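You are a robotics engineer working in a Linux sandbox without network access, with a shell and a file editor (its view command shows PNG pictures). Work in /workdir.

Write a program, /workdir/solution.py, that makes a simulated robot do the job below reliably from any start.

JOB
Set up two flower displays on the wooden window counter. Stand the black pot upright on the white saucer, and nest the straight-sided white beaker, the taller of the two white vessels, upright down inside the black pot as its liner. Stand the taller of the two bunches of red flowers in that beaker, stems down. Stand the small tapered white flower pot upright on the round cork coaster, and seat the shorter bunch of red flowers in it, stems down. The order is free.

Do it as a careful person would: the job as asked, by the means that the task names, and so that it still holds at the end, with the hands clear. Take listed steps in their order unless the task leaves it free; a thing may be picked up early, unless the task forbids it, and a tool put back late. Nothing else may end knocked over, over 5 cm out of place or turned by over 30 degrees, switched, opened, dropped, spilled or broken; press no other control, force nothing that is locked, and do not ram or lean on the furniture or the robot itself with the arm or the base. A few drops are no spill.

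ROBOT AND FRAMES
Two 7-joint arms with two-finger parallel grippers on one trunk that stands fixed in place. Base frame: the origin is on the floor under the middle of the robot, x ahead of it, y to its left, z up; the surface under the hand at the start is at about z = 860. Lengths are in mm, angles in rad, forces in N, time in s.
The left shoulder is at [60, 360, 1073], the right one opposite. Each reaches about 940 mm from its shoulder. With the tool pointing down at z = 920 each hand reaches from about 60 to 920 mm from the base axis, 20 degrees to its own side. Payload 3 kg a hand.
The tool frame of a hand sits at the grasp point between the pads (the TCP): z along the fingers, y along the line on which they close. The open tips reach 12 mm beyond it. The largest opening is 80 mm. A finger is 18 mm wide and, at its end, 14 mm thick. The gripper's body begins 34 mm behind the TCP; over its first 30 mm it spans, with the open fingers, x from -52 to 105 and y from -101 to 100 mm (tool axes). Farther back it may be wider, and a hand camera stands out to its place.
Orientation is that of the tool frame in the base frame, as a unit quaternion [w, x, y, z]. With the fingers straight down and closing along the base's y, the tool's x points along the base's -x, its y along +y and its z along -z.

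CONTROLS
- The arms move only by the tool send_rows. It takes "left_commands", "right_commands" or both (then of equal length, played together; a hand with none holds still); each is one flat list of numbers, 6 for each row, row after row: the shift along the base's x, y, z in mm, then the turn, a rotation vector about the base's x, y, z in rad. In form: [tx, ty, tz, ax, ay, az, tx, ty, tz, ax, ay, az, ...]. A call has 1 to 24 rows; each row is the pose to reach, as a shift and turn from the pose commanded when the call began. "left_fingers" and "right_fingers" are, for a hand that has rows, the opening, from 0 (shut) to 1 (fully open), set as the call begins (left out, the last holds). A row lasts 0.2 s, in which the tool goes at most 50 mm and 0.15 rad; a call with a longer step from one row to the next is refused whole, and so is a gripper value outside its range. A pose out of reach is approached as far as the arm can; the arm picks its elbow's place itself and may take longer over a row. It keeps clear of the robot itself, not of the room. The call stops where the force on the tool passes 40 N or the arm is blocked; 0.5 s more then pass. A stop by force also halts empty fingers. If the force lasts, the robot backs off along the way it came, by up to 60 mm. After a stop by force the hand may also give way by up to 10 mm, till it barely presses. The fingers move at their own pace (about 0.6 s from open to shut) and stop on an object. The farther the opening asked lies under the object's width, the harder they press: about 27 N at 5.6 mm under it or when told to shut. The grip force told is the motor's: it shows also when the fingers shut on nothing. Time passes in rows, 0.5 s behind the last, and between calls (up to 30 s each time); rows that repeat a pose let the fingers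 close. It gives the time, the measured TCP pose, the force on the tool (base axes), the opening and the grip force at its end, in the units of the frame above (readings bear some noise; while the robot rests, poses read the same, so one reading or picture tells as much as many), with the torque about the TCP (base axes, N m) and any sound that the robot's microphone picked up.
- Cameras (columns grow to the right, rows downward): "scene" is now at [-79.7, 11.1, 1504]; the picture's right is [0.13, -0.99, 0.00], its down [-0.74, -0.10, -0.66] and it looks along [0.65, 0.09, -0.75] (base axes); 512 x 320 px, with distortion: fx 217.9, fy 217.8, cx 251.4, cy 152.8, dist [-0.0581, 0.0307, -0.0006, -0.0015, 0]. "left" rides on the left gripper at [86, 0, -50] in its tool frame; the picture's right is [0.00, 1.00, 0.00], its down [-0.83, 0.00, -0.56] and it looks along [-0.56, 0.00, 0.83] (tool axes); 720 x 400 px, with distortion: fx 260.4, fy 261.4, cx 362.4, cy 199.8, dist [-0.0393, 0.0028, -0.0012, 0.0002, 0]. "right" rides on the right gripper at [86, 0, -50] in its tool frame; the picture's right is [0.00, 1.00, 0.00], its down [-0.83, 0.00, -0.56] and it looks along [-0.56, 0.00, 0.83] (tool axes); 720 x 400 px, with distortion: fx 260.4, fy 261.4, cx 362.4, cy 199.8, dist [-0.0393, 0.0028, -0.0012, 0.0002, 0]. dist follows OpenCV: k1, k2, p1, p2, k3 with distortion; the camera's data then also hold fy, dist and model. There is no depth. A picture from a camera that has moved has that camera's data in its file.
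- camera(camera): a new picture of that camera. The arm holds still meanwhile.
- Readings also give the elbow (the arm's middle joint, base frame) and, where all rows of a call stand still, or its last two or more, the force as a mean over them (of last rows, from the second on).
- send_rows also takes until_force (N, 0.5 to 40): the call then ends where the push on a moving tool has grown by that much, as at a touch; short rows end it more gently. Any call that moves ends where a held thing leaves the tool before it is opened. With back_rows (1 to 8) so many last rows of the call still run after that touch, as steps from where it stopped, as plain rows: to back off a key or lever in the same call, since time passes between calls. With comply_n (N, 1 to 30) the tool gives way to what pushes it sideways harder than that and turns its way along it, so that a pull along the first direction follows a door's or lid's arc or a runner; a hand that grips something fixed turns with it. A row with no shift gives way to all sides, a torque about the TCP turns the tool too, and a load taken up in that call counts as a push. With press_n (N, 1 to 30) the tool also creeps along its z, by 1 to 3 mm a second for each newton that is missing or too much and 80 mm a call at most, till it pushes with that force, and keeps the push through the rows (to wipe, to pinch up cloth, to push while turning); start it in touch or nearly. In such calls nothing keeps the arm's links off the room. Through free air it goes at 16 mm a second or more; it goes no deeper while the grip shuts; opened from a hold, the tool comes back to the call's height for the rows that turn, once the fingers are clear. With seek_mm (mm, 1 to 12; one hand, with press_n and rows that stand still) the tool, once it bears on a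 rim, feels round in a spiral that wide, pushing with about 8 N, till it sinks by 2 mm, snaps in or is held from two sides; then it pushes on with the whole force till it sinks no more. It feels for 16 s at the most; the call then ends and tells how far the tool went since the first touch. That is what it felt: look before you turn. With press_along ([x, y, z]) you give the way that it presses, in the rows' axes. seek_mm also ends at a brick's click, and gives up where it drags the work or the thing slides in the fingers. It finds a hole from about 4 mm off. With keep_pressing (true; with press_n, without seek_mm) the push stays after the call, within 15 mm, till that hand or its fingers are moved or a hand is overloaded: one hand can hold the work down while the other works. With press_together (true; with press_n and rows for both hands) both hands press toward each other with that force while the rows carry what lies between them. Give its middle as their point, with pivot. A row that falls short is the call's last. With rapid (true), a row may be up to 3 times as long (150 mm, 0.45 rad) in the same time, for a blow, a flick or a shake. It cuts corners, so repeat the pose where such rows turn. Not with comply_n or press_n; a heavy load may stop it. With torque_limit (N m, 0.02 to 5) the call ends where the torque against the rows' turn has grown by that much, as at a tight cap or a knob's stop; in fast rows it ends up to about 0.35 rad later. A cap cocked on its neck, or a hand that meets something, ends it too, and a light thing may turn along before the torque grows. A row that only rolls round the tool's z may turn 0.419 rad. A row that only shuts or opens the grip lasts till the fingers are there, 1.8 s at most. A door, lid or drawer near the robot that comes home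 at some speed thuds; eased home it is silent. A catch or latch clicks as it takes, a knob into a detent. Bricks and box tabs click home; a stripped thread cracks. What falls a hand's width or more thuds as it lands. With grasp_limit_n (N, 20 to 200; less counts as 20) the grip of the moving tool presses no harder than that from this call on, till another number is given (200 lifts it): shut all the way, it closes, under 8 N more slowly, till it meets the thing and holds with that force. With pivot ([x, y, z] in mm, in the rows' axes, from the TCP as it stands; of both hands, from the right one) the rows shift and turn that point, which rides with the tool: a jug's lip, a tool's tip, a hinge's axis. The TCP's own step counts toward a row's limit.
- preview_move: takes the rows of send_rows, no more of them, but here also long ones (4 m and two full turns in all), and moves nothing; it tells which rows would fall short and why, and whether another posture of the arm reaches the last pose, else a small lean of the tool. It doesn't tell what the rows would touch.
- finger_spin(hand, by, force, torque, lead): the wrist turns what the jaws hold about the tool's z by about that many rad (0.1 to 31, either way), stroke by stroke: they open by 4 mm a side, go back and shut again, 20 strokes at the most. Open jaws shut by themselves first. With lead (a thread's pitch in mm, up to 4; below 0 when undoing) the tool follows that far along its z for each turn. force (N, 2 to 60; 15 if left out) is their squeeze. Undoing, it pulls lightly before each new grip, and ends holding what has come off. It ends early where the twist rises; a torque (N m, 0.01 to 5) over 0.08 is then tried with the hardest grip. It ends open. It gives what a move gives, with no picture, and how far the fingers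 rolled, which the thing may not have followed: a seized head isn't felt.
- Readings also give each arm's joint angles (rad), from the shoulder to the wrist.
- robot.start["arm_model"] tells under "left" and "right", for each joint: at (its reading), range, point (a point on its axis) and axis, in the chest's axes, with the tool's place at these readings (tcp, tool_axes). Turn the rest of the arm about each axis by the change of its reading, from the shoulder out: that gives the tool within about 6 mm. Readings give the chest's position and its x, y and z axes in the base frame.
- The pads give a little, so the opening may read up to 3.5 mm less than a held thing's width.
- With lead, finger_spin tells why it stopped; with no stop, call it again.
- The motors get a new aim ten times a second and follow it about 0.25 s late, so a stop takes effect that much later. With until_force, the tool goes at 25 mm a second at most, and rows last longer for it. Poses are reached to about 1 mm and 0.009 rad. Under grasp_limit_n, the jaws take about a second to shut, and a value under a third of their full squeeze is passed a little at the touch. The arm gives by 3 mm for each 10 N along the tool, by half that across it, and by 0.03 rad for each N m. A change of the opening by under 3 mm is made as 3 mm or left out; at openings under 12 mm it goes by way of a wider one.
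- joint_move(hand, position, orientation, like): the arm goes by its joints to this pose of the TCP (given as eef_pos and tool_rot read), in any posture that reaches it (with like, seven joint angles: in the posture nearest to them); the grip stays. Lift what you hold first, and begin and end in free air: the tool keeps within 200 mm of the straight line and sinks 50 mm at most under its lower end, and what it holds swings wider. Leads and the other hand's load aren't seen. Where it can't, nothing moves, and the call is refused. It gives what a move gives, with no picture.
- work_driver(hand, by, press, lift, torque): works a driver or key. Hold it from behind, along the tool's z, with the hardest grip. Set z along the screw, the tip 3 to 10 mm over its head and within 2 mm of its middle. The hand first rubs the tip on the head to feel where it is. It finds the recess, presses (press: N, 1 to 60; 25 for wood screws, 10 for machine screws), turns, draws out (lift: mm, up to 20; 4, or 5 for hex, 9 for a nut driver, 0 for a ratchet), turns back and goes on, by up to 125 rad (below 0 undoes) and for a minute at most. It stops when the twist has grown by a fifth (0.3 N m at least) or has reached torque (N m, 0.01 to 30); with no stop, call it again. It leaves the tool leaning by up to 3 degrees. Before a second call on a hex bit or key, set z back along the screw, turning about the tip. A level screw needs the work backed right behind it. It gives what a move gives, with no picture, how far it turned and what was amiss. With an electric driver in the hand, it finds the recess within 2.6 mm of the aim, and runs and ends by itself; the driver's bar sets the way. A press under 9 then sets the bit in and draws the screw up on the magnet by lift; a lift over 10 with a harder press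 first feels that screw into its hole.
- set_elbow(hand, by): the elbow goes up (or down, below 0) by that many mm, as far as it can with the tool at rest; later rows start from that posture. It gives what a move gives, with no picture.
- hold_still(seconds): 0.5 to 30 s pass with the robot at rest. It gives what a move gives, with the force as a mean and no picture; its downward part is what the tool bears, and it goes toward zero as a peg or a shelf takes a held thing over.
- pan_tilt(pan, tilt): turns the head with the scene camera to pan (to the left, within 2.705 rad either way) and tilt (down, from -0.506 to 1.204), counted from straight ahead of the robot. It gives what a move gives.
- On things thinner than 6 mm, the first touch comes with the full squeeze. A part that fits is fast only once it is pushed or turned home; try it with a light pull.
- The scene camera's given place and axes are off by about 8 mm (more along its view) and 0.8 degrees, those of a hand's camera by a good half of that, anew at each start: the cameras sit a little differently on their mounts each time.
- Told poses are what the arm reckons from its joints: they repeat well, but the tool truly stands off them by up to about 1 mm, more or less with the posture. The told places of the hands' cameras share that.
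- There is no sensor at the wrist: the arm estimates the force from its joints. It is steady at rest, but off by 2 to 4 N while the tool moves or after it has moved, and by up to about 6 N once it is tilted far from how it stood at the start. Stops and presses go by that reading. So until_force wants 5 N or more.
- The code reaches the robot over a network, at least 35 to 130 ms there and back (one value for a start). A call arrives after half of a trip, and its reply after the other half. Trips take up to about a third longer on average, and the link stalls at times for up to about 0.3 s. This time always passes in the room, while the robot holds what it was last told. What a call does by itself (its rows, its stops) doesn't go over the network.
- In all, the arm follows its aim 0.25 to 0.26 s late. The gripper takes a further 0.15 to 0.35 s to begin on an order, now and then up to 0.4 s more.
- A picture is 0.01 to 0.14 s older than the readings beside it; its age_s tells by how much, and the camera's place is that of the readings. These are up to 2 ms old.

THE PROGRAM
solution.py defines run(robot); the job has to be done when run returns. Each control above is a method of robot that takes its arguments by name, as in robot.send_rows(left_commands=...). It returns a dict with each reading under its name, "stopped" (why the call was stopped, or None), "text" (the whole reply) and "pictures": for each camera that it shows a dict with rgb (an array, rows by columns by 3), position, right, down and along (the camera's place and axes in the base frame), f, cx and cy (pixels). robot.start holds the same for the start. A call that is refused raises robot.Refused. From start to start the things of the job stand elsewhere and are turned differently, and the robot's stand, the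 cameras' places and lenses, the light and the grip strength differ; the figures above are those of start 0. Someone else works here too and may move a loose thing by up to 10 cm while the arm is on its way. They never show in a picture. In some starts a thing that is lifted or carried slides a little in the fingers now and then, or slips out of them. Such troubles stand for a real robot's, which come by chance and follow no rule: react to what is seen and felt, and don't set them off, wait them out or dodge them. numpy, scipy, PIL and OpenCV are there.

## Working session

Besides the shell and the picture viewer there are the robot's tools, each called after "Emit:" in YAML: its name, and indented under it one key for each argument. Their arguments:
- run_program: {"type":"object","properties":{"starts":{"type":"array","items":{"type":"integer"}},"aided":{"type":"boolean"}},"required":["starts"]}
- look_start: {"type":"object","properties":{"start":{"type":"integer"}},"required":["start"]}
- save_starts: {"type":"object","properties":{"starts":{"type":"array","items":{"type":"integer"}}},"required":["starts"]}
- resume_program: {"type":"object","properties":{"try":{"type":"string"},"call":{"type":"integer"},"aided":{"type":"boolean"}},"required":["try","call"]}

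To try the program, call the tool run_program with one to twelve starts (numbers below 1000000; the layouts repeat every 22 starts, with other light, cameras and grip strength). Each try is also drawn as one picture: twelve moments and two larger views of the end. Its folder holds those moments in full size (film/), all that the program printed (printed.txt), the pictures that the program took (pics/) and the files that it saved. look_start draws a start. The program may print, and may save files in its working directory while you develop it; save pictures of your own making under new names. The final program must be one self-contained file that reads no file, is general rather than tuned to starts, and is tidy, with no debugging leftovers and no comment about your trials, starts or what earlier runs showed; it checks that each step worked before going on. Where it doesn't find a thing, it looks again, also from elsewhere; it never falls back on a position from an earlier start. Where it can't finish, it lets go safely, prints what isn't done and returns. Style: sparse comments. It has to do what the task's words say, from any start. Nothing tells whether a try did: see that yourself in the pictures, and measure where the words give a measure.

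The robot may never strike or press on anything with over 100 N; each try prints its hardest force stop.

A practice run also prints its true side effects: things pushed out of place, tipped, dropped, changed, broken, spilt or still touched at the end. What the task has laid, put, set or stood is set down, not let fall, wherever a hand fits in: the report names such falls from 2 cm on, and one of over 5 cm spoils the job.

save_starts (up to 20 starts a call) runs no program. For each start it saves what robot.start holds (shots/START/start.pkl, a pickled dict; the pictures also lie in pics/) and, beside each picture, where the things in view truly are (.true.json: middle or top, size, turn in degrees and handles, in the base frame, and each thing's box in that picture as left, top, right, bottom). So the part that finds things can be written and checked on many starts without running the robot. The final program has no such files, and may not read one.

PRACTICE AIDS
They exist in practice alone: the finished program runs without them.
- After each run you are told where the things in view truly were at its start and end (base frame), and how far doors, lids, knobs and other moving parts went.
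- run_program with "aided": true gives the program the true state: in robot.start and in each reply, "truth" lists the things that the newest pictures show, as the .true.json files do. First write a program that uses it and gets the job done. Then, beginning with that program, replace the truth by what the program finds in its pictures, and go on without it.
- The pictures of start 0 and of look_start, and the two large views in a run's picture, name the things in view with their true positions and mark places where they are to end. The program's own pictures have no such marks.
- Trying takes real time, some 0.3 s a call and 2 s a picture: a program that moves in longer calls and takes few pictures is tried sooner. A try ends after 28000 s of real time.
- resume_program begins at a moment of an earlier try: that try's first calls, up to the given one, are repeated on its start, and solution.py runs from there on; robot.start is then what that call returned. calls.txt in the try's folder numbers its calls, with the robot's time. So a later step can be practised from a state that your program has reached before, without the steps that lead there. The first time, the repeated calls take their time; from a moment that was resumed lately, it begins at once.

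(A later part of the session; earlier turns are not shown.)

Emit:
run_program:
  starts: [110,111,112,113,114,115,116,117,118,119,120,121]

```text
start 110: the program ran to its end; ended at 260 s after 188 calls; force stops 0; side effects: none; picture: runs/023_start110/film.png
truly, at the start (base frame, mm): flower pot middle [352.0, 159.0, 903.0], turned 95.0 degrees; saucer middle [591.0, 107.0, 870.0], turned 174.0 degrees; beaker middle [486.0, 244.0, 895.0], turned 43.0 degrees; bunch of flowers middle [771.0, -39.0, 945.0], turned -83.0 degrees; shelf cup top [486.0, 244.0, 864.0], turned 43.0 degrees; flower pot middle [565.0, -200.0, 888.0], turned -159.0 degrees; coaster middle [391.0, -186.0, 863.0], turned 170.0 degrees; bunch of flowers middle [781.0, 252.0, 910.0], turned 145.0 degrees; flowers red pot top [565.0, -200.0, 865.0], turned -159.0 degrees
truly, at the end (base frame, mm): flower pot middle [591.0, 108.0, 909.0], turned 139.0 degrees; saucer middle [591.0, 107.0, 870.0], turned 174.0 degrees; beaker middle [590.0, 107.0, 906.0], turned 23.0 degrees; flowers yellow pot top [591.0, 108.0, 871.0], turned 139.0 degrees; bunch of flowers middle [589.0, 106.0, 960.0], turned -77.0 degrees; shelf cup top [590.0, 107.0, 875.0], turned 23.0 degrees; flower pot middle [391.0, -186.0, 894.0], turned -145.0 degrees; coaster middle [391.0, -186.0, 863.0], turned 170.0 degrees; bunch of flowers middle [391.0, -187.0, 920.0], turned 94.0 degrees; flowers red pot top [391.0, -186.0, 871.0], turned -145.0 degrees
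Both flower displays are set up.

start 111: the program ran to its end; ended at 290 s after 207 calls; force stops 0; side effects: none; picture: runs/023_start111/film.png
truly, at the start (base frame, mm): flower pot middle [373.0, -160.0, 903.0], turned 78.0 degrees; saucer middle [626.0, -188.0, 870.0], turned 174.0 degrees; beaker middle [500.0, 95.0, 895.0], turned 21.0 degrees; bunch of flowers middle [935.0, -366.0, 945.0], turned 50.0 degrees; shelf cup top [500.0, 95.0, 864.0], turned 21.0 degrees; flower pot middle [485.0, -398.0, 888.0], turned -12.0 degrees; coaster middle [320.0, -17.0, 863.0], turned -41.0 degrees; bunch of flowers middle [916.0, -134.0, 910.0], turned -62.0 degrees; flowers red pot top [485.0, -398.0, 865.0], turned -12.0 degrees
truly, at the end (base frame, mm): flower pot middle [627.0, -189.0, 909.0], turned 39.0 degrees; saucer middle [626.0, -188.0, 870.0], turned 174.0 degrees; beaker middle [627.0, -190.0, 906.0], turned -8.0 degrees; flowers yellow pot top [627.0, -189.0, 871.0], turned 39.0 degrees; bunch of flowers middle [625.0, -180.0, 962.0], turned 124.0 degrees; flower pot middle [321.0, -16.0, 894.0], turned 33.0 degrees; coaster middle [320.0, -17.0, 863.0], turned -41.0 degrees; bunch of flowers middle [319.0, -17.0, 920.0], turned -112.0 degrees; flowers red pot top [321.0, -16.0, 871.0], turned 33.0 degrees
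Both flower displays are set up.

start 112: the program ran to its end; ended at 289 s after 201 calls; force stops 0; side effects: none; picture: runs/023_start112/film.png
truly, at the start (base frame, mm): flower pot middle [400.0, -119.0, 903.0], turned 0.0 degrees; saucer middle [798.0, -228.0, 870.0], turned 62.0 degrees; beaker middle [583.0, -173.0, 895.0], turned 136.0 degrees; flowers yellow pot top [400.0, -119.0, 865.0], turned 0.0 degrees; bunch of flowers middle [995.0, -345.0, 945.0], turned -150.0 degrees; shelf cup top [583.0, -173.0, 864.0], turned 136.0 degrees; flower pot middle [794.0, -378.0, 888.0], turned 107.0 degrees; coaster middle [486.0, -307.0, 863.0], turned 2.0 degrees; bunch of flowers middle [810.0, 18.0, 910.0], turned 1.0 degrees; flowers red pot top [794.0, -378.0, 865.0], turned 107.0 degrees
truly, at the end (base frame, mm): flower pot middle [801.0, -228.0, 909.0], turned -58.0 degrees; saucer middle [798.0, -228.0, 870.0], turned 62.0 degrees; beaker middle [800.0, -228.0, 906.0], turned 121.0 degrees; bunch of flowers middle [801.0, -222.0, 962.0], turned -96.0 degrees; shelf cup top [800.0, -228.0, 875.0], turned 121.0 degrees; flower pot middle [486.0, -309.0, 894.0], turned 121.0 degrees; coaster middle [486.0, -307.0, 863.0], turned 2.0 degrees; bunch of flowers middle [487.0, -310.0, 920.0], turned -45.0 degrees; flowers red pot top [486.0, -309.0, 871.0], turned 121.0 degrees
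Both flower displays are set up.

start 113: the program ran to its end; ended at 313 s after 218 calls; force stops 0; side effects: none; picture: runs/023_start113/film.png
truly, at the start (base frame, mm): flower pot middle [428.0, 6.0, 903.0], turned 107.0 degrees; saucer middle [705.0, -153.0, 870.0], turned -11.0 degrees; beaker middle [669.0, -2.0, 895.0], turned 0.0 degrees; flowers yellow pot top [428.0, 6.0, 865.0], turned 107.0 degrees; bunch of flowers middle [874.0, -189.0, 945.0], turned 67.0 degrees; shelf cup top [669.0, -2.0, 864.0], turned 0.0 degrees; flower pot middle [700.0, -351.0, 888.0], turned -90.0 degrees; coaster middle [342.0, -184.0, 863.0], turned 84.0 degrees; bunch of flowers middle [928.0, 53.0, 910.0], turned 167.0 degrees; flowers red pot top [700.0, -351.0, 865.0], turned -90.0 degrees
truly, at the end (base frame, mm): flower pot middle [707.0, -154.0, 909.0], turned 66.0 degrees; saucer middle [705.0, -153.0, 870.0], turned -11.0 degrees; beaker middle [707.0, -154.0, 906.0], turned -37.0 degrees; flowers yellow pot top [707.0, -154.0, 871.0], turned 66.0 degrees; bunch of flowers middle [709.0, -158.0, 960.0], turned 104.0 degrees; flower pot middle [341.0, -184.0, 894.0], turned -74.0 degrees; coaster middle [342.0, -184.0, 863.0], turned 84.0 degrees; bunch of flowers middle [341.0, -184.0, 920.0], turned 108.0 degrees; flowers red pot top [341.0, -184.0, 871.0], turned -74.0 degrees
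Looking again: things have moved
Both flower displays are set up.

start 114: the program ran to its end; ended at 347 s after 242 calls; force stops 0; side effects: none; picture: runs/023_start114/film.png
truly, at the start (base frame, mm): flower pot middle [386.0, 84.0, 903.0], turned -131.0 degrees; saucer middle [672.0, -251.0, 870.0], turned -139.0 degrees; beaker middle [524.0, 25.0, 895.0], turned -129.0 degrees; flowers yellow pot top [386.0, 84.0, 865.0], turned -131.0 degrees; bunch of flowers middle [886.0, -318.0, 945.0], turned 174.0 degrees; shelf cup top [524.0, 25.0, 864.0], turned -129.0 degrees; flower pot middle [483.0, -334.0, 888.0], turned -51.0 degrees; coaster middle [319.0, -142.0, 863.0], turned 49.0 degrees; bunch of flowers middle [891.0, -131.0, 910.0], turned 163.0 degrees; flowers red pot top [483.0, -334.0, 865.0], turned -51.0 degrees
truly, at the end (base frame, mm): flower pot middle [673.0, -252.0, 909.0], turned -180.0 degrees; saucer middle [672.0, -251.0, 870.0], turned -139.0 degrees; beaker middle [674.0, -253.0, 906.0], turned -160.0 degrees; bunch of flowers middle [675.0, -248.0, 960.0], turned -165.0 degrees; flower pot middle [319.0, -142.0, 894.0], turned -35.0 degrees; coaster middle [319.0, -142.0, 863.0], turned 49.0 degrees; bunch of flowers middle [321.0, -143.0, 920.0], turned 84.0 degrees; flowers red pot top [319.0, -142.0, 871.0], turned -35.0 degrees
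Looking again: things have moved
Both flower displays are set up.

start 115: the program ran to its end; ended at 313 s after 206 calls; force stops 0; side effects: none; picture: runs/023_start115/film.png
truly, at the start (base frame, mm): flower pot middle [349.0, 220.0, 903.0], turned -106.0 degrees; saucer middle [576.0, 123.0, 870.0], turned -111.0 degrees; beaker middle [681.0, 267.0, 895.0], turned -98.0 degrees; flowers yellow pot top [349.0, 220.0, 865.0], turned -106.0 degrees; bunch of flowers middle [916.0, -210.0, 945.0], turned -8.0 degrees; shelf cup top [681.0, 267.0, 864.0], turned -98.0 degrees; flower pot middle [521.0, -47.0, 888.0], turned -172.0 degrees; coaster middle [351.0, -175.0, 863.0], turned 2.0 degrees; bunch of flowers middle [764.0, -42.0, 910.0], turned 0.0 degrees; flowers red pot top [521.0, -47.0, 865.0], turned -172.0 degrees
truly, at the end (base frame, mm): flower pot middle [579.0, 126.0, 909.0], turned -130.0 degrees; saucer middle [576.0, 123.0, 870.0], turned -111.0 degrees; beaker middle [579.0, 126.0, 906.0], turned -114.0 degrees; flowers yellow pot top [579.0, 126.0, 871.0], turned -130.0 degrees; bunch of flowers middle [581.0, 121.0, 960.0], turned 77.0 degrees; shelf cup top [579.0, 126.0, 875.0], turned -114.0 degrees; flower pot middle [351.0, -176.0, 894.0], turned 173.0 degrees; coaster middle [351.0, -175.0, 863.0], turned 2.0 degrees; bunch of flowers middle [352.0, -178.0, 920.0], turned -44.0 degrees; flowers red pot top [351.0, -176.0, 871.0], turned 173.0 degrees
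Both flower displays are set up.

start 116: the program ran to its end; ended at 284 s after 204 calls; force stops 0; side effects: none; picture: runs/023_start116/film.png
truly, at the start (base frame, mm): flower pot middle [592.0, -7.0, 903.0], turned 115.0 degrees; saucer middle [764.0, -158.0, 870.0], turned 77.0 degrees; beaker middle [609.0, 193.0, 895.0], turned -69.0 degrees; flowers yellow pot top [592.0, -7.0, 865.0], turned 115.0 degrees; bunch of flowers middle [936.0, -245.0, 945.0], turned -121.0 degrees; shelf cup top [609.0, 193.0, 864.0], turned -69.0 degrees; flower pot middle [700.0, -388.0, 888.0], turned -90.0 degrees; coaster middle [415.0, -199.0, 863.0], turned 62.0 degrees; bunch of flowers middle [913.0, 166.0, 910.0], turned 145.0 degrees; flowers red pot top [700.0, -388.0, 865.0], turned -90.0 degrees
truly, at the end (base frame, mm): flower pot middle [765.0, -158.0, 909.0], turned 93.0 degrees; saucer middle [764.0, -158.0, 870.0], turned 77.0 degrees; beaker middle [766.0, -157.0, 906.0], turned -99.0 degrees; flowers yellow pot top [765.0, -158.0, 871.0], turned 93.0 degrees; bunch of flowers middle [770.0, -150.0, 962.0], turned -59.0 degrees; flower pot middle [414.0, -200.0, 894.0], turned -60.0 degrees; coaster middle [415.0, -199.0, 863.0], turned 62.0 degrees; bunch of flowers middle [415.0, -199.0, 920.0], turned 105.0 degrees; flowers red pot top [415.0, -200.0, 871.0], turned -60.0 degrees
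Looking again: things have moved
Both flower displays are set up.

start 117: the program ran to its end; ended at 363 s after 245 calls; force stops 0; side effects: none; picture: runs/023_start117/film.png
truly, at the start (base frame, mm): flower pot middle [703.0, 132.0, 903.0], turned -138.0 degrees; saucer middle [636.0, -151.0, 870.0], turned 87.0 degrees; beaker middle [545.0, 259.0, 895.0], turned -34.0 degrees; flowers yellow pot top [703.0, 132.0, 865.0], turned -138.0 degrees; bunch of flowers middle [809.0, -211.0, 945.0], turned 111.0 degrees; shelf cup top [545.0, 259.0, 864.0], turned -34.0 degrees; flower pot middle [514.0, -154.0, 888.0], turned 75.0 degrees; coaster middle [344.0, -7.0, 863.0], turned -14.0 degrees; bunch of flowers middle [926.0, 171.0, 910.0], turned -23.0 degrees; flowers red pot top [514.0, -154.0, 865.0], turned 75.0 degrees
truly, at the end (base frame, mm): flower pot middle [636.0, -151.0, 909.0], turned -154.0 degrees; saucer middle [636.0, -151.0, 870.0], turned 87.0 degrees; beaker middle [636.0, -152.0, 906.0], turned -76.0 degrees; bunch of flowers middle [635.0, -148.0, 960.0], turned 168.0 degrees; flower pot middle [345.0, -7.0, 894.0], turned 90.0 degrees; coaster middle [344.0, -7.0, 863.0], turned -14.0 degrees; bunch of flowers middle [345.0, -7.0, 920.0], turned -55.0 degrees; flowers red pot top [345.0, -7.0, 871.0], turned 90.0 degrees
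Looking again: things have moved
Both flower displays are set up.

start 118: the program ran to its end; ended at 306 s after 209 calls; force stops 0; side effects: none; picture: runs/023_start118/film.png
truly, at the start (base frame, mm): flower pot middle [291.0, 154.0, 903.0], turned 124.0 degrees; saucer middle [662.0, 111.0, 870.0], turned 58.0 degrees; beaker middle [382.0, 241.0, 895.0], turned -37.0 degrees; flowers yellow pot top [291.0, 154.0, 865.0], turned 124.0 degrees; bunch of flowers middle [971.0, 173.0, 945.0], turned 116.0 degrees; shelf cup top [382.0, 241.0, 864.0], turned -37.0 degrees; flower pot middle [899.0, 41.0, 888.0], turned 48.0 degrees; coaster middle [591.0, -126.0, 863.0], turned -30.0 degrees; bunch of flowers middle [840.0, 440.0, 910.0], turned -149.0 degrees; flowers red pot top [899.0, 41.0, 865.0], turned 48.0 degrees
truly, at the end (base frame, mm): flower pot middle [665.0, 111.0, 909.0], turned 82.0 degrees; saucer middle [662.0, 111.0, 870.0], turned 58.0 degrees; beaker middle [665.0, 110.0, 906.0], turned -67.0 degrees; flowers yellow pot top [665.0, 111.0, 871.0], turned 82.0 degrees; bunch of flowers middle [658.0, 104.0, 962.0], turned 29.0 degrees; shelf cup top [665.0, 110.0, 875.0], turned -67.0 degrees; flower pot middle [591.0, -126.0, 894.0], turned 18.0 degrees; coaster middle [591.0, -126.0, 863.0], turned -30.0 degrees; bunch of flowers middle [591.0, -127.0, 920.0], turned 158.0 degrees; flowers red pot top [591.0, -126.0, 871.0], turned 18.0 degrees
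Both flower displays are set up.

start 119: the program ran to its end; ended at 290 s after 206 calls; force stops 0; side effects: none; picture: runs/023_start119/film.png
truly, at the start (base frame, mm): flower pot middle [472.0, -73.0, 903.0], turned -176.0 degrees; saucer middle [615.0, -224.0, 870.0], turned 4.0 degrees; beaker middle [629.0, 143.0, 895.0], turned -97.0 degrees; bunch of flowers middle [867.0, -198.0, 945.0], turned -157.0 degrees; shelf cup top [629.0, 143.0, 864.0], turned -97.0 degrees; flower pot middle [700.0, -390.0, 888.0], turned -90.0 degrees; coaster middle [388.0, -235.0, 863.0], turned -114.0 degrees; bunch of flowers middle [850.0, 122.0, 910.0], turned -44.0 degrees; flowers red pot top [700.0, -390.0, 865.0], turned -90.0 degrees
truly, at the end (base frame, mm): flower pot middle [617.0, -222.0, 909.0], turned 149.0 degrees; saucer middle [615.0, -224.0, 870.0], turned 4.0 degrees; beaker middle [616.0, -223.0, 906.0], turned -128.0 degrees; flowers yellow pot top [617.0, -222.0, 871.0], turned 149.0 degrees; bunch of flowers middle [614.0, -219.0, 960.0], turned 157.0 degrees; shelf cup top [616.0, -223.0, 875.0], turned -128.0 degrees; flower pot middle [391.0, -236.0, 894.0], turned -75.0 degrees; coaster middle [388.0, -235.0, 863.0], turned -115.0 degrees; bunch of flowers middle [390.0, -237.0, 920.0], turned -95.0 degrees; flowers red pot top [391.0, -236.0, 871.0], turned -75.0 degrees
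Both flower displays are set up.

start 120: the program ran to its end; ended at 281 s after 199 calls; force stops 0; side effects: none; picture: runs/023_start120/film.png
truly, at the start (base frame, mm): flower pot middle [579.0, 231.0, 903.0], turned -52.0 degrees; saucer middle [546.0, -79.0, 870.0], turned -40.0 degrees; beaker middle [542.0, 111.0, 895.0], turned 17.0 degrees; flowers yellow pot top [579.0, 231.0, 865.0], turned -52.0 degrees; bunch of flowers middle [738.0, -178.0, 945.0], turned -21.0 degrees; shelf cup top [542.0, 111.0, 864.0], turned 17.0 degrees; flower pot middle [499.0, -236.0, 888.0], turned -75.0 degrees; coaster middle [410.0, 118.0, 863.0], turned 40.0 degrees; bunch of flowers middle [937.0, 96.0, 910.0], turned 130.0 degrees; flowers red pot top [499.0, -236.0, 865.0], turned -75.0 degrees
truly, at the end (base frame, mm): flower pot middle [549.0, -79.0, 909.0], turned -66.0 degrees; saucer middle [546.0, -79.0, 870.0], turned -40.0 degrees; beaker middle [547.0, -79.0, 906.0], turned 4.0 degrees; bunch of flowers middle [549.0, -76.0, 960.0], turned -58.0 degrees; flower pot middle [409.0, 119.0, 894.0], turned -29.0 degrees; coaster middle [410.0, 118.0, 863.0], turned 40.0 degrees; bunch of flowers middle [409.0, 120.0, 920.0], turned -1.0 degrees; flowers red pot top [409.0, 119.0, 871.0], turned -29.0 degrees
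Both flower displays are set up.

start 121: the program ran to its end; ended at 274 s after 203 calls; force stops 0; side effects: none; picture: runs/023_start121/film.png
truly, at the start (base frame, mm): flower pot middle [445.0, -146.0, 903.0], turned 82.0 degrees; saucer middle [611.0, -16.0, 870.0], turned -99.0 degrees; beaker middle [743.0, 201.0, 895.0], turned 79.0 degrees; flowers yellow pot top [445.0, -146.0, 865.0], turned 82.0 degrees; bunch of flowers middle [868.0, -200.0, 945.0], turned -100.0 degrees; shelf cup top [743.0, 201.0, 864.0], turned 79.0 degrees; flower pot middle [559.0, -226.0, 888.0], turned -136.0 degrees; coaster middle [356.0, 86.0, 863.0], turned 9.0 degrees; bunch of flowers middle [813.0, 57.0, 910.0], turned 78.0 degrees; flowers red pot top [559.0, -226.0, 865.0], turned -136.0 degrees
truly, at the end (base frame, mm): flower pot middle [615.0, -15.0, 909.0], turned 85.0 degrees; saucer middle [611.0, -16.0, 870.0], turned -99.0 degrees; beaker middle [616.0, -15.0, 906.0], turned 50.0 degrees; flowers yellow pot top [615.0, -15.0, 871.0], turned 85.0 degrees; bunch of flowers middle [615.0, -10.0, 962.0], turned -22.0 degrees; flower pot middle [355.0, 86.0, 894.0], turned -106.0 degrees; coaster middle [356.0, 86.0, 863.0], turned 9.0 degrees; bunch of flowers middle [356.0, 86.0, 920.0], turned 16.0 degrees; flowers red pot top [355.0, 86.0, 871.0], turned -106.0 degrees
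Both flower displays are set up.
```

View /workdir/runs/023_start118/film.png

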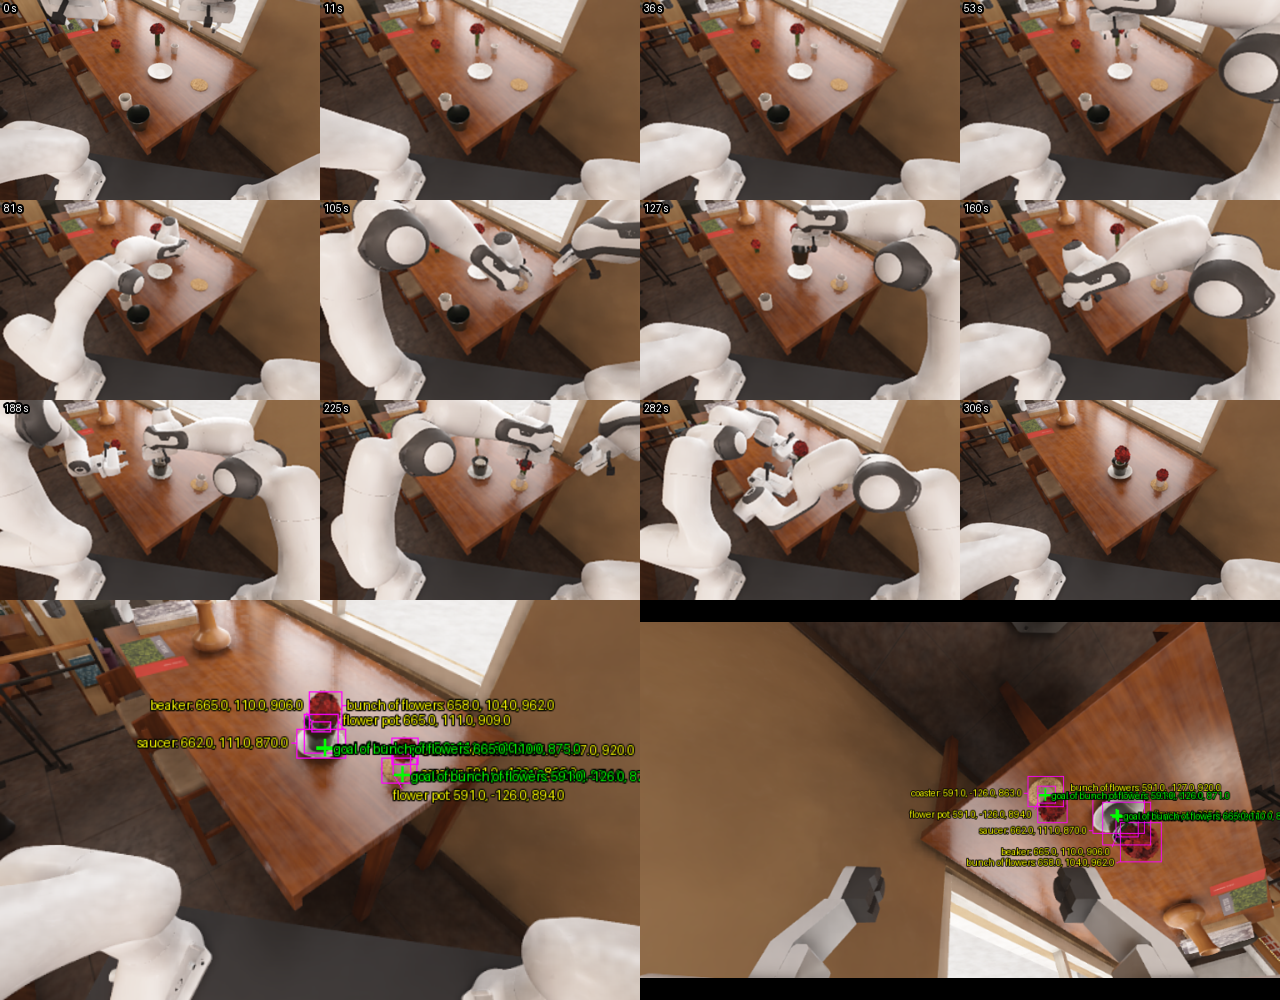

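View /workdir/runs/023_start111/film.png

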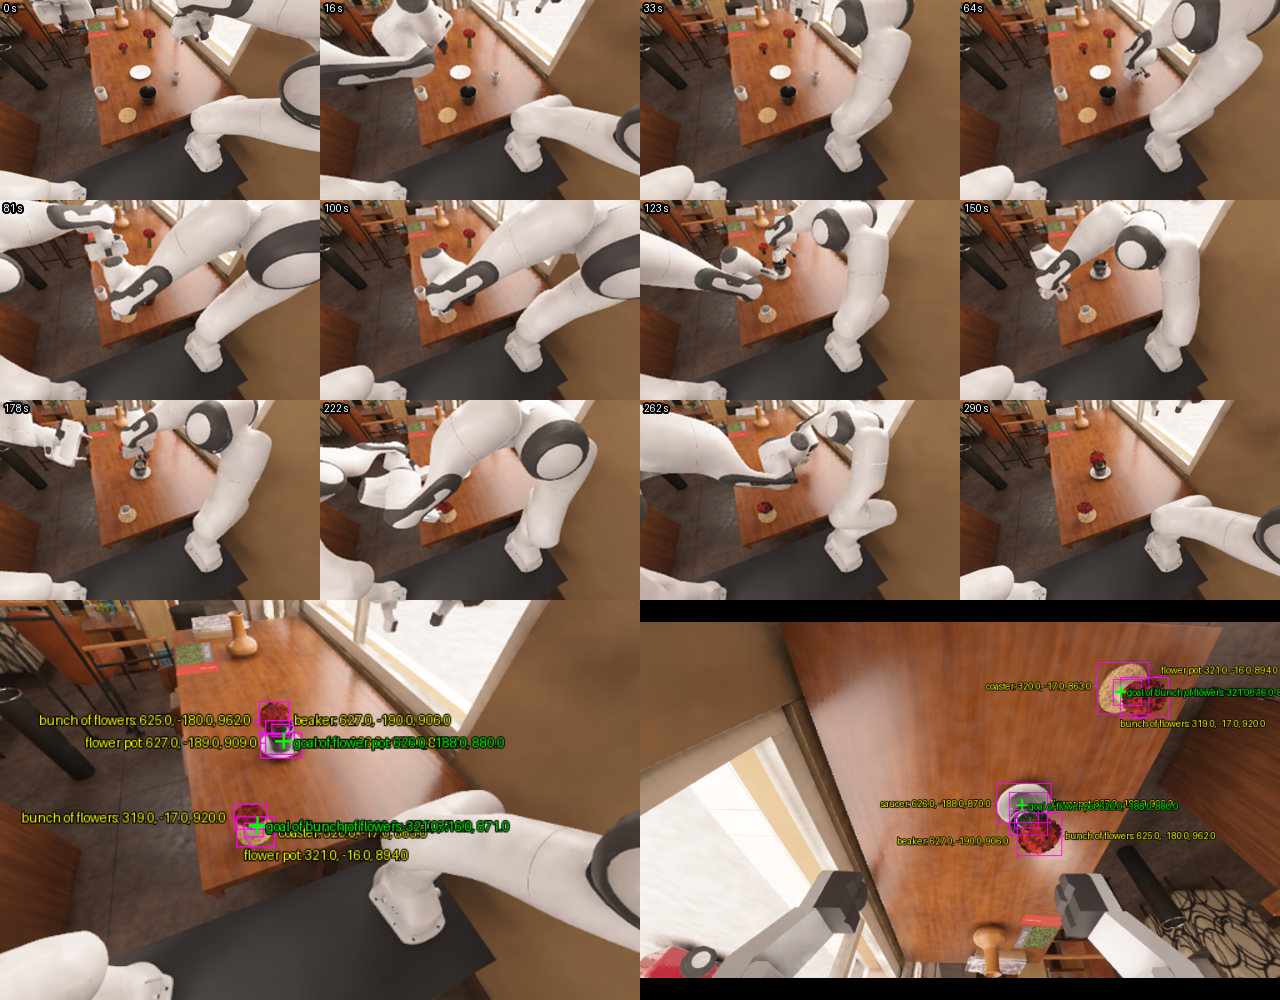

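Emit:
run_program:
  starts: [122,123,124,125,126,127,128,129,130,131,5004,7013]

```text
start 122: the program ran to its end; ended at 394 s after 295 calls; force stops 0; side effects: none; picture: runs/024_start122/film.png
truly, at the start (base frame, mm): flower pot middle [726.0, 120.0, 903.0], turned -112.0 degrees; saucer middle [773.0, -215.0, 870.0], turned -165.0 degrees; beaker middle [751.0, -5.0, 895.0], turned -45.0 degrees; flowers yellow pot top [726.0, 120.0, 865.0], turned -112.0 degrees; bunch of flowers middle [957.0, -235.0, 945.0], turned 109.0 degrees; shelf cup top [751.0, -5.0, 864.0], turned -45.0 degrees; flower pot middle [750.0, -399.0, 888.0], turned -90.0 degrees; coaster middle [471.0, -142.0, 863.0], turned 54.0 degrees; bunch of flowers middle [855.0, 103.0, 910.0], turned -159.0 degrees; flowers red pot top [750.0, -399.0, 865.0], turned -90.0 degrees
truly, at the end (base frame, mm): flower pot middle [777.0, -216.0, 909.0], turned -125.0 degrees; saucer middle [773.0, -215.0, 870.0], turned -165.0 degrees; beaker middle [776.0, -215.0, 906.0], turned -54.0 degrees; bunch of flowers middle [778.0, -210.0, 960.0], turned 31.0 degrees; flower pot middle [472.0, -145.0, 894.0], turned -42.0 degrees; coaster middle [471.0, -142.0, 863.0], turned 54.0 degrees; bunch of flowers middle [471.0, -144.0, 920.0], turned -161.0 degrees; flowers red pot top [472.0, -145.0, 871.0], turned -42.0 degrees
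Looking again: things have moved
Both flower displays are set up.

start 123: the program ran to its end; ended at 282 s after 200 calls; force stops 0; side effects: none; picture: runs/024_start123/film.png
truly, at the start (base frame, mm): flower pot middle [449.0, 83.0, 903.0], turned -5.0 degrees; saucer middle [599.0, -198.0, 870.0], turned -159.0 degrees; beaker middle [635.0, -32.0, 895.0], turned 19.0 degrees; flowers yellow pot top [449.0, 83.0, 865.0], turned -5.0 degrees; bunch of flowers middle [938.0, -119.0, 945.0], turned -26.0 degrees; shelf cup top [635.0, -32.0, 864.0], turned 19.0 degrees; flower pot middle [360.0, -391.0, 888.0], turned -145.0 degrees; coaster middle [346.0, -79.0, 863.0], turned 178.0 degrees; bunch of flowers middle [777.0, -138.0, 910.0], turned 113.0 degrees; flowers red pot top [360.0, -391.0, 865.0], turned -145.0 degrees
truly, at the end (base frame, mm): flower pot middle [600.0, -197.0, 909.0], turned -31.0 degrees; saucer middle [599.0, -198.0, 870.0], turned -159.0 degrees; beaker middle [598.0, -198.0, 906.0], turned 1.0 degrees; bunch of flowers middle [605.0, -191.0, 962.0], turned -11.0 degrees; flower pot middle [343.0, -81.0, 894.0], turned -145.0 degrees; coaster middle [346.0, -79.0, 863.0], turned 178.0 degrees; bunch of flowers middle [344.0, -81.0, 920.0], turned 98.0 degrees; flowers red pot top [343.0, -81.0, 871.0], turned -145.0 degrees
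Both flower displays are set up.

start 124: the program ran to its end; ended at 316 s after 224 calls; force stops 0; side effects: none; picture: runs/024_start124/film.png
truly, at the start (base frame, mm): flower pot middle [410.0, 164.0, 903.0], turned 58.0 degrees; saucer middle [556.0, -72.0, 870.0], turned -167.0 degrees; beaker middle [718.0, 229.0, 895.0], turned 11.0 degrees; bunch of flowers middle [849.0, -92.0, 945.0], turned -12.0 degrees; shelf cup top [718.0, 229.0, 864.0], turned 11.0 degrees; flower pot middle [692.0, -111.0, 888.0], turned -88.0 degrees; coaster middle [401.0, -50.0, 863.0], turned -90.0 degrees; bunch of flowers middle [833.0, 33.0, 910.0], turned 78.0 degrees; flowers red pot top [692.0, -111.0, 865.0], turned -88.0 degrees
truly, at the end (base frame, mm): flower pot middle [558.0, -74.0, 909.0], turned 63.0 degrees; saucer middle [556.0, -72.0, 870.0], turned -167.0 degrees; beaker middle [557.0, -73.0, 906.0], turned -21.0 degrees; bunch of flowers middle [548.0, -79.0, 962.0], turned -88.0 degrees; flower pot middle [402.0, -51.0, 894.0], turned -87.0 degrees; coaster middle [401.0, -50.0, 863.0], turned -90.0 degrees; bunch of flowers middle [402.0, -52.0, 920.0], turned -4.0 degrees; flowers red pot top [402.0, -51.0, 871.0], turned -87.0 degrees
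Looking again: the beaker isn't in the hand
Both flower displays are set up.

start 125: the program ran to its end; ended at 357 s after 245 calls; force stops 0; side effects: none; picture: runs/024_start125/film.png
truly, at the start (base frame, mm): flower pot middle [433.0, 237.0, 903.0], turned 61.0 degrees; saucer middle [747.0, -148.0, 870.0], turned -130.0 degrees; beaker middle [643.0, 253.0, 895.0], turned -180.0 degrees; flowers yellow pot top [433.0, 237.0, 865.0], turned 61.0 degrees; bunch of flowers middle [938.0, -119.0, 945.0], turned 50.0 degrees; shelf cup top [643.0, 253.0, 864.0], turned -180.0 degrees; flower pot middle [540.0, -49.0, 888.0], turned -53.0 degrees; coaster middle [400.0, -134.0, 863.0], turned 43.0 degrees; bunch of flowers middle [873.0, 144.0, 910.0], turned -128.0 degrees; flowers red pot top [540.0, -49.0, 865.0], turned -53.0 degrees
truly, at the end (base frame, mm): flower pot middle [748.0, -150.0, 909.0], turned 12.0 degrees; saucer middle [747.0, -148.0, 870.0], turned -130.0 degrees; beaker middle [749.0, -153.0, 906.0], turned 156.0 degrees; bunch of flowers middle [752.0, -151.0, 960.0], turned 162.0 degrees; flower pot middle [399.0, -135.0, 894.0], turned -39.0 degrees; coaster middle [400.0, -134.0, 863.0], turned 43.0 degrees; bunch of flowers middle [398.0, -136.0, 920.0], turned 141.0 degrees; flowers red pot top [399.0, -135.0, 871.0], turned -39.0 degrees
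Looking again: things have moved
Both flower displays are set up.

start 126: the program ran to its end; ended at 275 s after 197 calls; force stops 0; side effects: none; picture: runs/024_start126/film.png
truly, at the start (base frame, mm): flower pot middle [369.0, 72.0, 903.0], turned 109.0 degrees; saucer middle [593.0, -404.0, 870.0], turned -118.0 degrees; beaker middle [673.0, 71.0, 895.0], turned 50.0 degrees; flowers yellow pot top [369.0, 72.0, 865.0], turned 109.0 degrees; bunch of flowers middle [933.0, -299.0, 945.0], turned -148.0 degrees; shelf cup top [673.0, 71.0, 864.0], turned 50.0 degrees; flower pot middle [440.0, -410.0, 888.0], turned 75.0 degrees; coaster middle [447.0, -191.0, 863.0], turned 0.0 degrees; bunch of flowers middle [843.0, -2.0, 910.0], turned -15.0 degrees; flowers red pot top [440.0, -410.0, 865.0], turned 75.0 degrees
truly, at the end (base frame, mm): flower pot middle [592.0, -406.0, 909.0], turned 27.0 degrees; saucer middle [593.0, -404.0, 870.0], turned -118.0 degrees; beaker middle [592.0, -407.0, 906.0], turned 23.0 degrees; flowers yellow pot top [592.0, -406.0, 871.0], turned 27.0 degrees; bunch of flowers middle [592.0, -401.0, 960.0], turned 138.0 degrees; shelf cup top [592.0, -407.0, 875.0], turned 23.0 degrees; flower pot middle [446.0, -190.0, 894.0], turned 89.0 degrees; coaster middle [447.0, -191.0, 863.0], turned 0.0 degrees; bunch of flowers middle [445.0, -191.0, 920.0], turned -66.0 degrees; flowers red pot top [446.0, -190.0, 871.0], turned 89.0 degrees
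Both flower displays are set up.

start 127: the program ran to its end; ended at 345 s after 245 calls; force stops 0; side effects: none; picture: runs/024_start127/film.png
truly, at the start (base frame, mm): flower pot middle [468.0, 21.0, 903.0], turned 10.0 degrees; saucer middle [729.0, -191.0, 870.0], turned -87.0 degrees; beaker middle [906.0, 72.0, 895.0], turned 103.0 degrees; flowers yellow pot top [468.0, 21.0, 865.0], turned 10.0 degrees; bunch of flowers middle [898.0, -246.0, 945.0], turned 127.0 degrees; shelf cup top [906.0, 72.0, 864.0], turned 103.0 degrees; flower pot middle [597.0, -247.0, 888.0], turned -4.0 degrees; coaster middle [419.0, -217.0, 863.0], turned 74.0 degrees; bunch of flowers middle [891.0, 166.0, 910.0], turned 14.0 degrees; flowers red pot top [597.0, -247.0, 865.0], turned -4.0 degrees
truly, at the end (base frame, mm): flower pot middle [730.0, -191.0, 909.0], turned -15.0 degrees; saucer middle [729.0, -191.0, 870.0], turned -87.0 degrees; beaker middle [732.0, -196.0, 906.0], turned 106.0 degrees; bunch of flowers middle [732.0, -195.0, 960.0], turned -179.0 degrees; flower pot middle [417.0, -218.0, 894.0], turned 6.0 degrees; coaster middle [419.0, -217.0, 863.0], turned 74.0 degrees; bunch of flowers middle [418.0, -218.0, 920.0], turned -45.0 degrees; flowers red pot top [417.0, -218.0, 871.0], turned 6.0 degrees
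Looking again: things have moved
Both flower displays are set up.

start 128: the program ran to its end; ended at 396 s after 247 calls; force stops 0; side effects: none; picture: runs/024_start128/film.png
truly, at the start (base frame, mm): flower pot middle [607.0, -118.0, 903.0], turned -102.0 degrees; saucer middle [901.0, -151.0, 870.0], turned -158.0 degrees; beaker middle [647.0, 101.0, 895.0], turned -141.0 degrees; bunch of flowers middle [880.0, -317.0, 945.0], turned -168.0 degrees; shelf cup top [647.0, 101.0, 864.0], turned -141.0 degrees; flower pot middle [735.0, -257.0, 888.0], turned -56.0 degrees; coaster middle [460.0, -189.0, 863.0], turned 15.0 degrees; bunch of flowers middle [900.0, 81.0, 910.0], turned -131.0 degrees; flowers red pot top [735.0, -257.0, 865.0], turned -56.0 degrees
truly, at the end (base frame, mm): flower pot middle [902.0, -148.0, 909.0], turned -147.0 degrees; saucer middle [901.0, -151.0, 870.0], turned -158.0 degrees; beaker middle [902.0, -149.0, 906.0], turned -163.0 degrees; flowers yellow pot top [902.0, -148.0, 871.0], turned -147.0 degrees; bunch of flowers middle [907.0, -145.0, 962.0], turned -157.0 degrees; flower pot middle [461.0, -188.0, 894.0], turned -42.0 degrees; coaster middle [460.0, -189.0, 863.0], turned 15.0 degrees; bunch of flowers middle [462.0, -187.0, 920.0], turned 146.0 degrees; flowers red pot top [461.0, -188.0, 871.0], turned -42.0 degrees
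Looking again: things have moved
Both flower displays are set up.

start 129: the program ran to its end; ended at 308 s after 222 calls; force stops 0; side effects: none; picture: runs/024_start129/film.png
truly, at the start (base frame, mm): flower pot middle [506.0, -257.0, 903.0], turned 63.0 degrees; saucer middle [699.0, -341.0, 870.0], turned 107.0 degrees; beaker middle [630.0, -107.0, 895.0], turned 47.0 degrees; flowers yellow pot top [506.0, -257.0, 865.0], turned 63.0 degrees; bunch of flowers middle [850.0, -461.0, 945.0], turned -90.0 degrees; shelf cup top [630.0, -107.0, 864.0], turned 47.0 degrees; flower pot middle [650.0, -540.0, 888.0], turned -90.0 degrees; coaster middle [364.0, -181.0, 863.0], turned -7.0 degrees; bunch of flowers middle [929.0, -274.0, 910.0], turned 104.0 degrees; flowers red pot top [650.0, -540.0, 865.0], turned -90.0 degrees
truly, at the end (base frame, mm): flower pot middle [700.0, -342.0, 909.0], turned 53.0 degrees; saucer middle [699.0, -341.0, 870.0], turned 107.0 degrees; beaker middle [699.0, -341.0, 906.0], turned 22.0 degrees; flowers yellow pot top [700.0, -342.0, 871.0], turned 53.0 degrees; bunch of flowers middle [701.0, -338.0, 962.0], turned -67.0 degrees; shelf cup top [699.0, -341.0, 875.0], turned 22.0 degrees; flower pot middle [364.0, -180.0, 894.0], turned -46.0 degrees; coaster middle [364.0, -181.0, 863.0], turned -8.0 degrees; bunch of flowers middle [363.0, -180.0, 920.0], turned 53.0 degrees; flowers red pot top [364.0, -180.0, 871.0], turned -46.0 degrees
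Both flower displays are set up.

start 130: the program ran to its end; ended at 291 s after 209 calls; force stops 0; side effects: none; picture: runs/024_start130/film.png
truly, at the start (base frame, mm): flower pot middle [465.0, -36.0, 903.0], turned -159.0 degrees; saucer middle [546.0, -200.0, 870.0], turned -90.0 degrees; beaker middle [754.0, -144.0, 895.0], turned 178.0 degrees; flowers yellow pot top [465.0, -36.0, 865.0], turned -159.0 degrees; bunch of flowers middle [987.0, -302.0, 945.0], turned 114.0 degrees; shelf cup top [754.0, -144.0, 864.0], turned 178.0 degrees; flower pot middle [781.0, -387.0, 888.0], turned -176.0 degrees; coaster middle [378.0, -314.0, 863.0], turned 103.0 degrees; bunch of flowers middle [775.0, 81.0, 910.0], turned 17.0 degrees; flowers red pot top [781.0, -387.0, 865.0], turned -176.0 degrees
truly, at the end (base frame, mm): flower pot middle [550.0, -199.0, 909.0], turned 167.0 degrees; saucer middle [546.0, -200.0, 870.0], turned -90.0 degrees; beaker middle [552.0, -202.0, 906.0], turned -172.0 degrees; bunch of flowers middle [544.0, -197.0, 962.0], turned -140.0 degrees; flower pot middle [378.0, -317.0, 894.0], turned 170.0 degrees; coaster middle [378.0, -314.0, 863.0], turned 103.0 degrees; bunch of flowers middle [378.0, -318.0, 920.0], turned -29.0 degrees; flowers red pot top [378.0, -317.0, 871.0], turned 170.0 degrees
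Looking again: things have moved
Both flower displays are set up.

start 131: the program ran to its end; ended at 320 s after 225 calls; force stops 0; side effects: none; picture: runs/024_start131/film.png
truly, at the start (base frame, mm): flower pot middle [511.0, 73.0, 903.0], turned -150.0 degrees; saucer middle [733.0, -184.0, 870.0], turned 78.0 degrees; beaker middle [662.0, 178.0, 895.0], turned -36.0 degrees; flowers yellow pot top [511.0, 73.0, 865.0], turned -150.0 degrees; bunch of flowers middle [970.0, -205.0, 945.0], turned -161.0 degrees; shelf cup top [662.0, 178.0, 864.0], turned -36.0 degrees; flower pot middle [714.0, -313.0, 888.0], turned -89.0 degrees; coaster middle [550.0, -250.0, 863.0], turned 177.0 degrees; bunch of flowers middle [838.0, 72.0, 910.0], turned -92.0 degrees; flowers red pot top [714.0, -313.0, 865.0], turned -89.0 degrees
truly, at the end (base frame, mm): flower pot middle [735.0, -184.0, 909.0], turned 180.0 degrees; saucer middle [733.0, -184.0, 870.0], turned 78.0 degrees; beaker middle [735.0, -182.0, 906.0], turned -67.0 degrees; bunch of flowers middle [738.0, -177.0, 960.0], turned 55.0 degrees; flower pot middle [549.0, -251.0, 894.0], turned -72.0 degrees; coaster middle [550.0, -250.0, 863.0], turned 177.0 degrees; bunch of flowers middle [548.0, -253.0, 920.0], turned -132.0 degrees; flowers red pot top [549.0, -251.0, 871.0], turned -72.0 degrees
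Looking again: joint_move was refused: it found no way there; nothing moved
Both flower displays are set up.

start 5004: the program ran to its end; ended at 290 s after 200 calls; force stops 0; side effects: none; picture: runs/024_start5004/film.png
truly, at the start (base frame, mm): flower pot middle [579.0, 231.0, 903.0], turned -52.0 degrees; saucer middle [546.0, -79.0, 870.0], turned -40.0 degrees; beaker middle [542.0, 111.0, 895.0], turned 17.0 degrees; flowers yellow pot top [579.0, 231.0, 865.0], turned -52.0 degrees; bunch of flowers middle [738.0, -178.0, 945.0], turned -21.0 degrees; shelf cup top [542.0, 111.0, 864.0], turned 17.0 degrees; flower pot middle [499.0, -236.0, 888.0], turned -75.0 degrees; coaster middle [410.0, 118.0, 863.0], turned 40.0 degrees; bunch of flowers middle [937.0, 96.0, 910.0], turned 130.0 degrees; flowers red pot top [499.0, -236.0, 865.0], turned -75.0 degrees
truly, at the end (base frame, mm): flower pot middle [547.0, -79.0, 909.0], turned -66.0 degrees; saucer middle [546.0, -79.0, 870.0], turned -40.0 degrees; beaker middle [547.0, -80.0, 906.0], turned 1.0 degrees; bunch of flowers middle [539.0, -85.0, 962.0], turned -73.0 degrees; flower pot middle [410.0, 119.0, 894.0], turned -45.0 degrees; coaster middle [410.0, 118.0, 863.0], turned 40.0 degrees; bunch of flowers middle [412.0, 119.0, 920.0], turned 2.0 degrees; flowers red pot top [410.0, 119.0, 871.0], turned -45.0 degrees
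Both flower displays are set up.

start 7013: the program ran to its end; ended at 470 s after 333 calls; force stops 0; side effects: none; picture: runs/024_start7013/film.png
truly, at the start (base frame, mm): flower pot middle [468.0, 21.0, 903.0], turned 10.0 degrees; saucer middle [729.0, -191.0, 870.0], turned -87.0 degrees; beaker middle [906.0, 72.0, 895.0], turned 103.0 degrees; flowers yellow pot top [468.0, 21.0, 865.0], turned 10.0 degrees; bunch of flowers middle [898.0, -246.0, 945.0], turned 127.0 degrees; shelf cup top [906.0, 72.0, 864.0], turned 103.0 degrees; flower pot middle [597.0, -247.0, 888.0], turned -4.0 degrees; coaster middle [419.0, -217.0, 863.0], turned 74.0 degrees; bunch of flowers middle [891.0, 166.0, 910.0], turned 14.0 degrees; flowers red pot top [597.0, -247.0, 865.0], turned -4.0 degrees
truly, at the end (base frame, mm): flower pot middle [731.0, -192.0, 909.0], turned -15.0 degrees; saucer middle [729.0, -191.0, 870.0], turned -87.0 degrees; beaker middle [734.0, -191.0, 906.0], turned 40.0 degrees; flowers yellow pot top [731.0, -192.0, 871.0], turned -15.0 degrees; bunch of flowers middle [732.0, -189.0, 960.0], turned 158.0 degrees; flower pot middle [419.0, -217.0, 894.0], turned 10.0 degrees; coaster middle [419.0, -217.0, 863.0], turned 74.0 degrees; bunch of flowers middle [420.0, -217.0, 920.0], turned -36.0 degrees; flowers red pot top [419.0, -217.0, 871.0], turned 10.0 degrees
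Looking again: the beaker isn't in the hand
Looking again: things have moved
Both flower displays are set up.
```

```bash
cd /workdir && ls runs/024_start124 && head -5 runs/024_start124/calls.txt | cut -c1-250; for s in 124 7013; do echo == $s; grep -n -i 'fingers' runs/024_start$s/calls.txt | cut -c1-200; done; echo == 131; grep -n -i -B6 -A4 'refus' runs/024_start131/calls.txt | cut -c1-330
```

```text
calls.txt
film
film.png
pics
printed.txt
solution.py
1 2.2 s joint_move
2 4.3 s joint_move
3 4.4 s camera
4 9.0 s joint_move
5 11.0 s joint_move
== 124
== 7013
== 131
```

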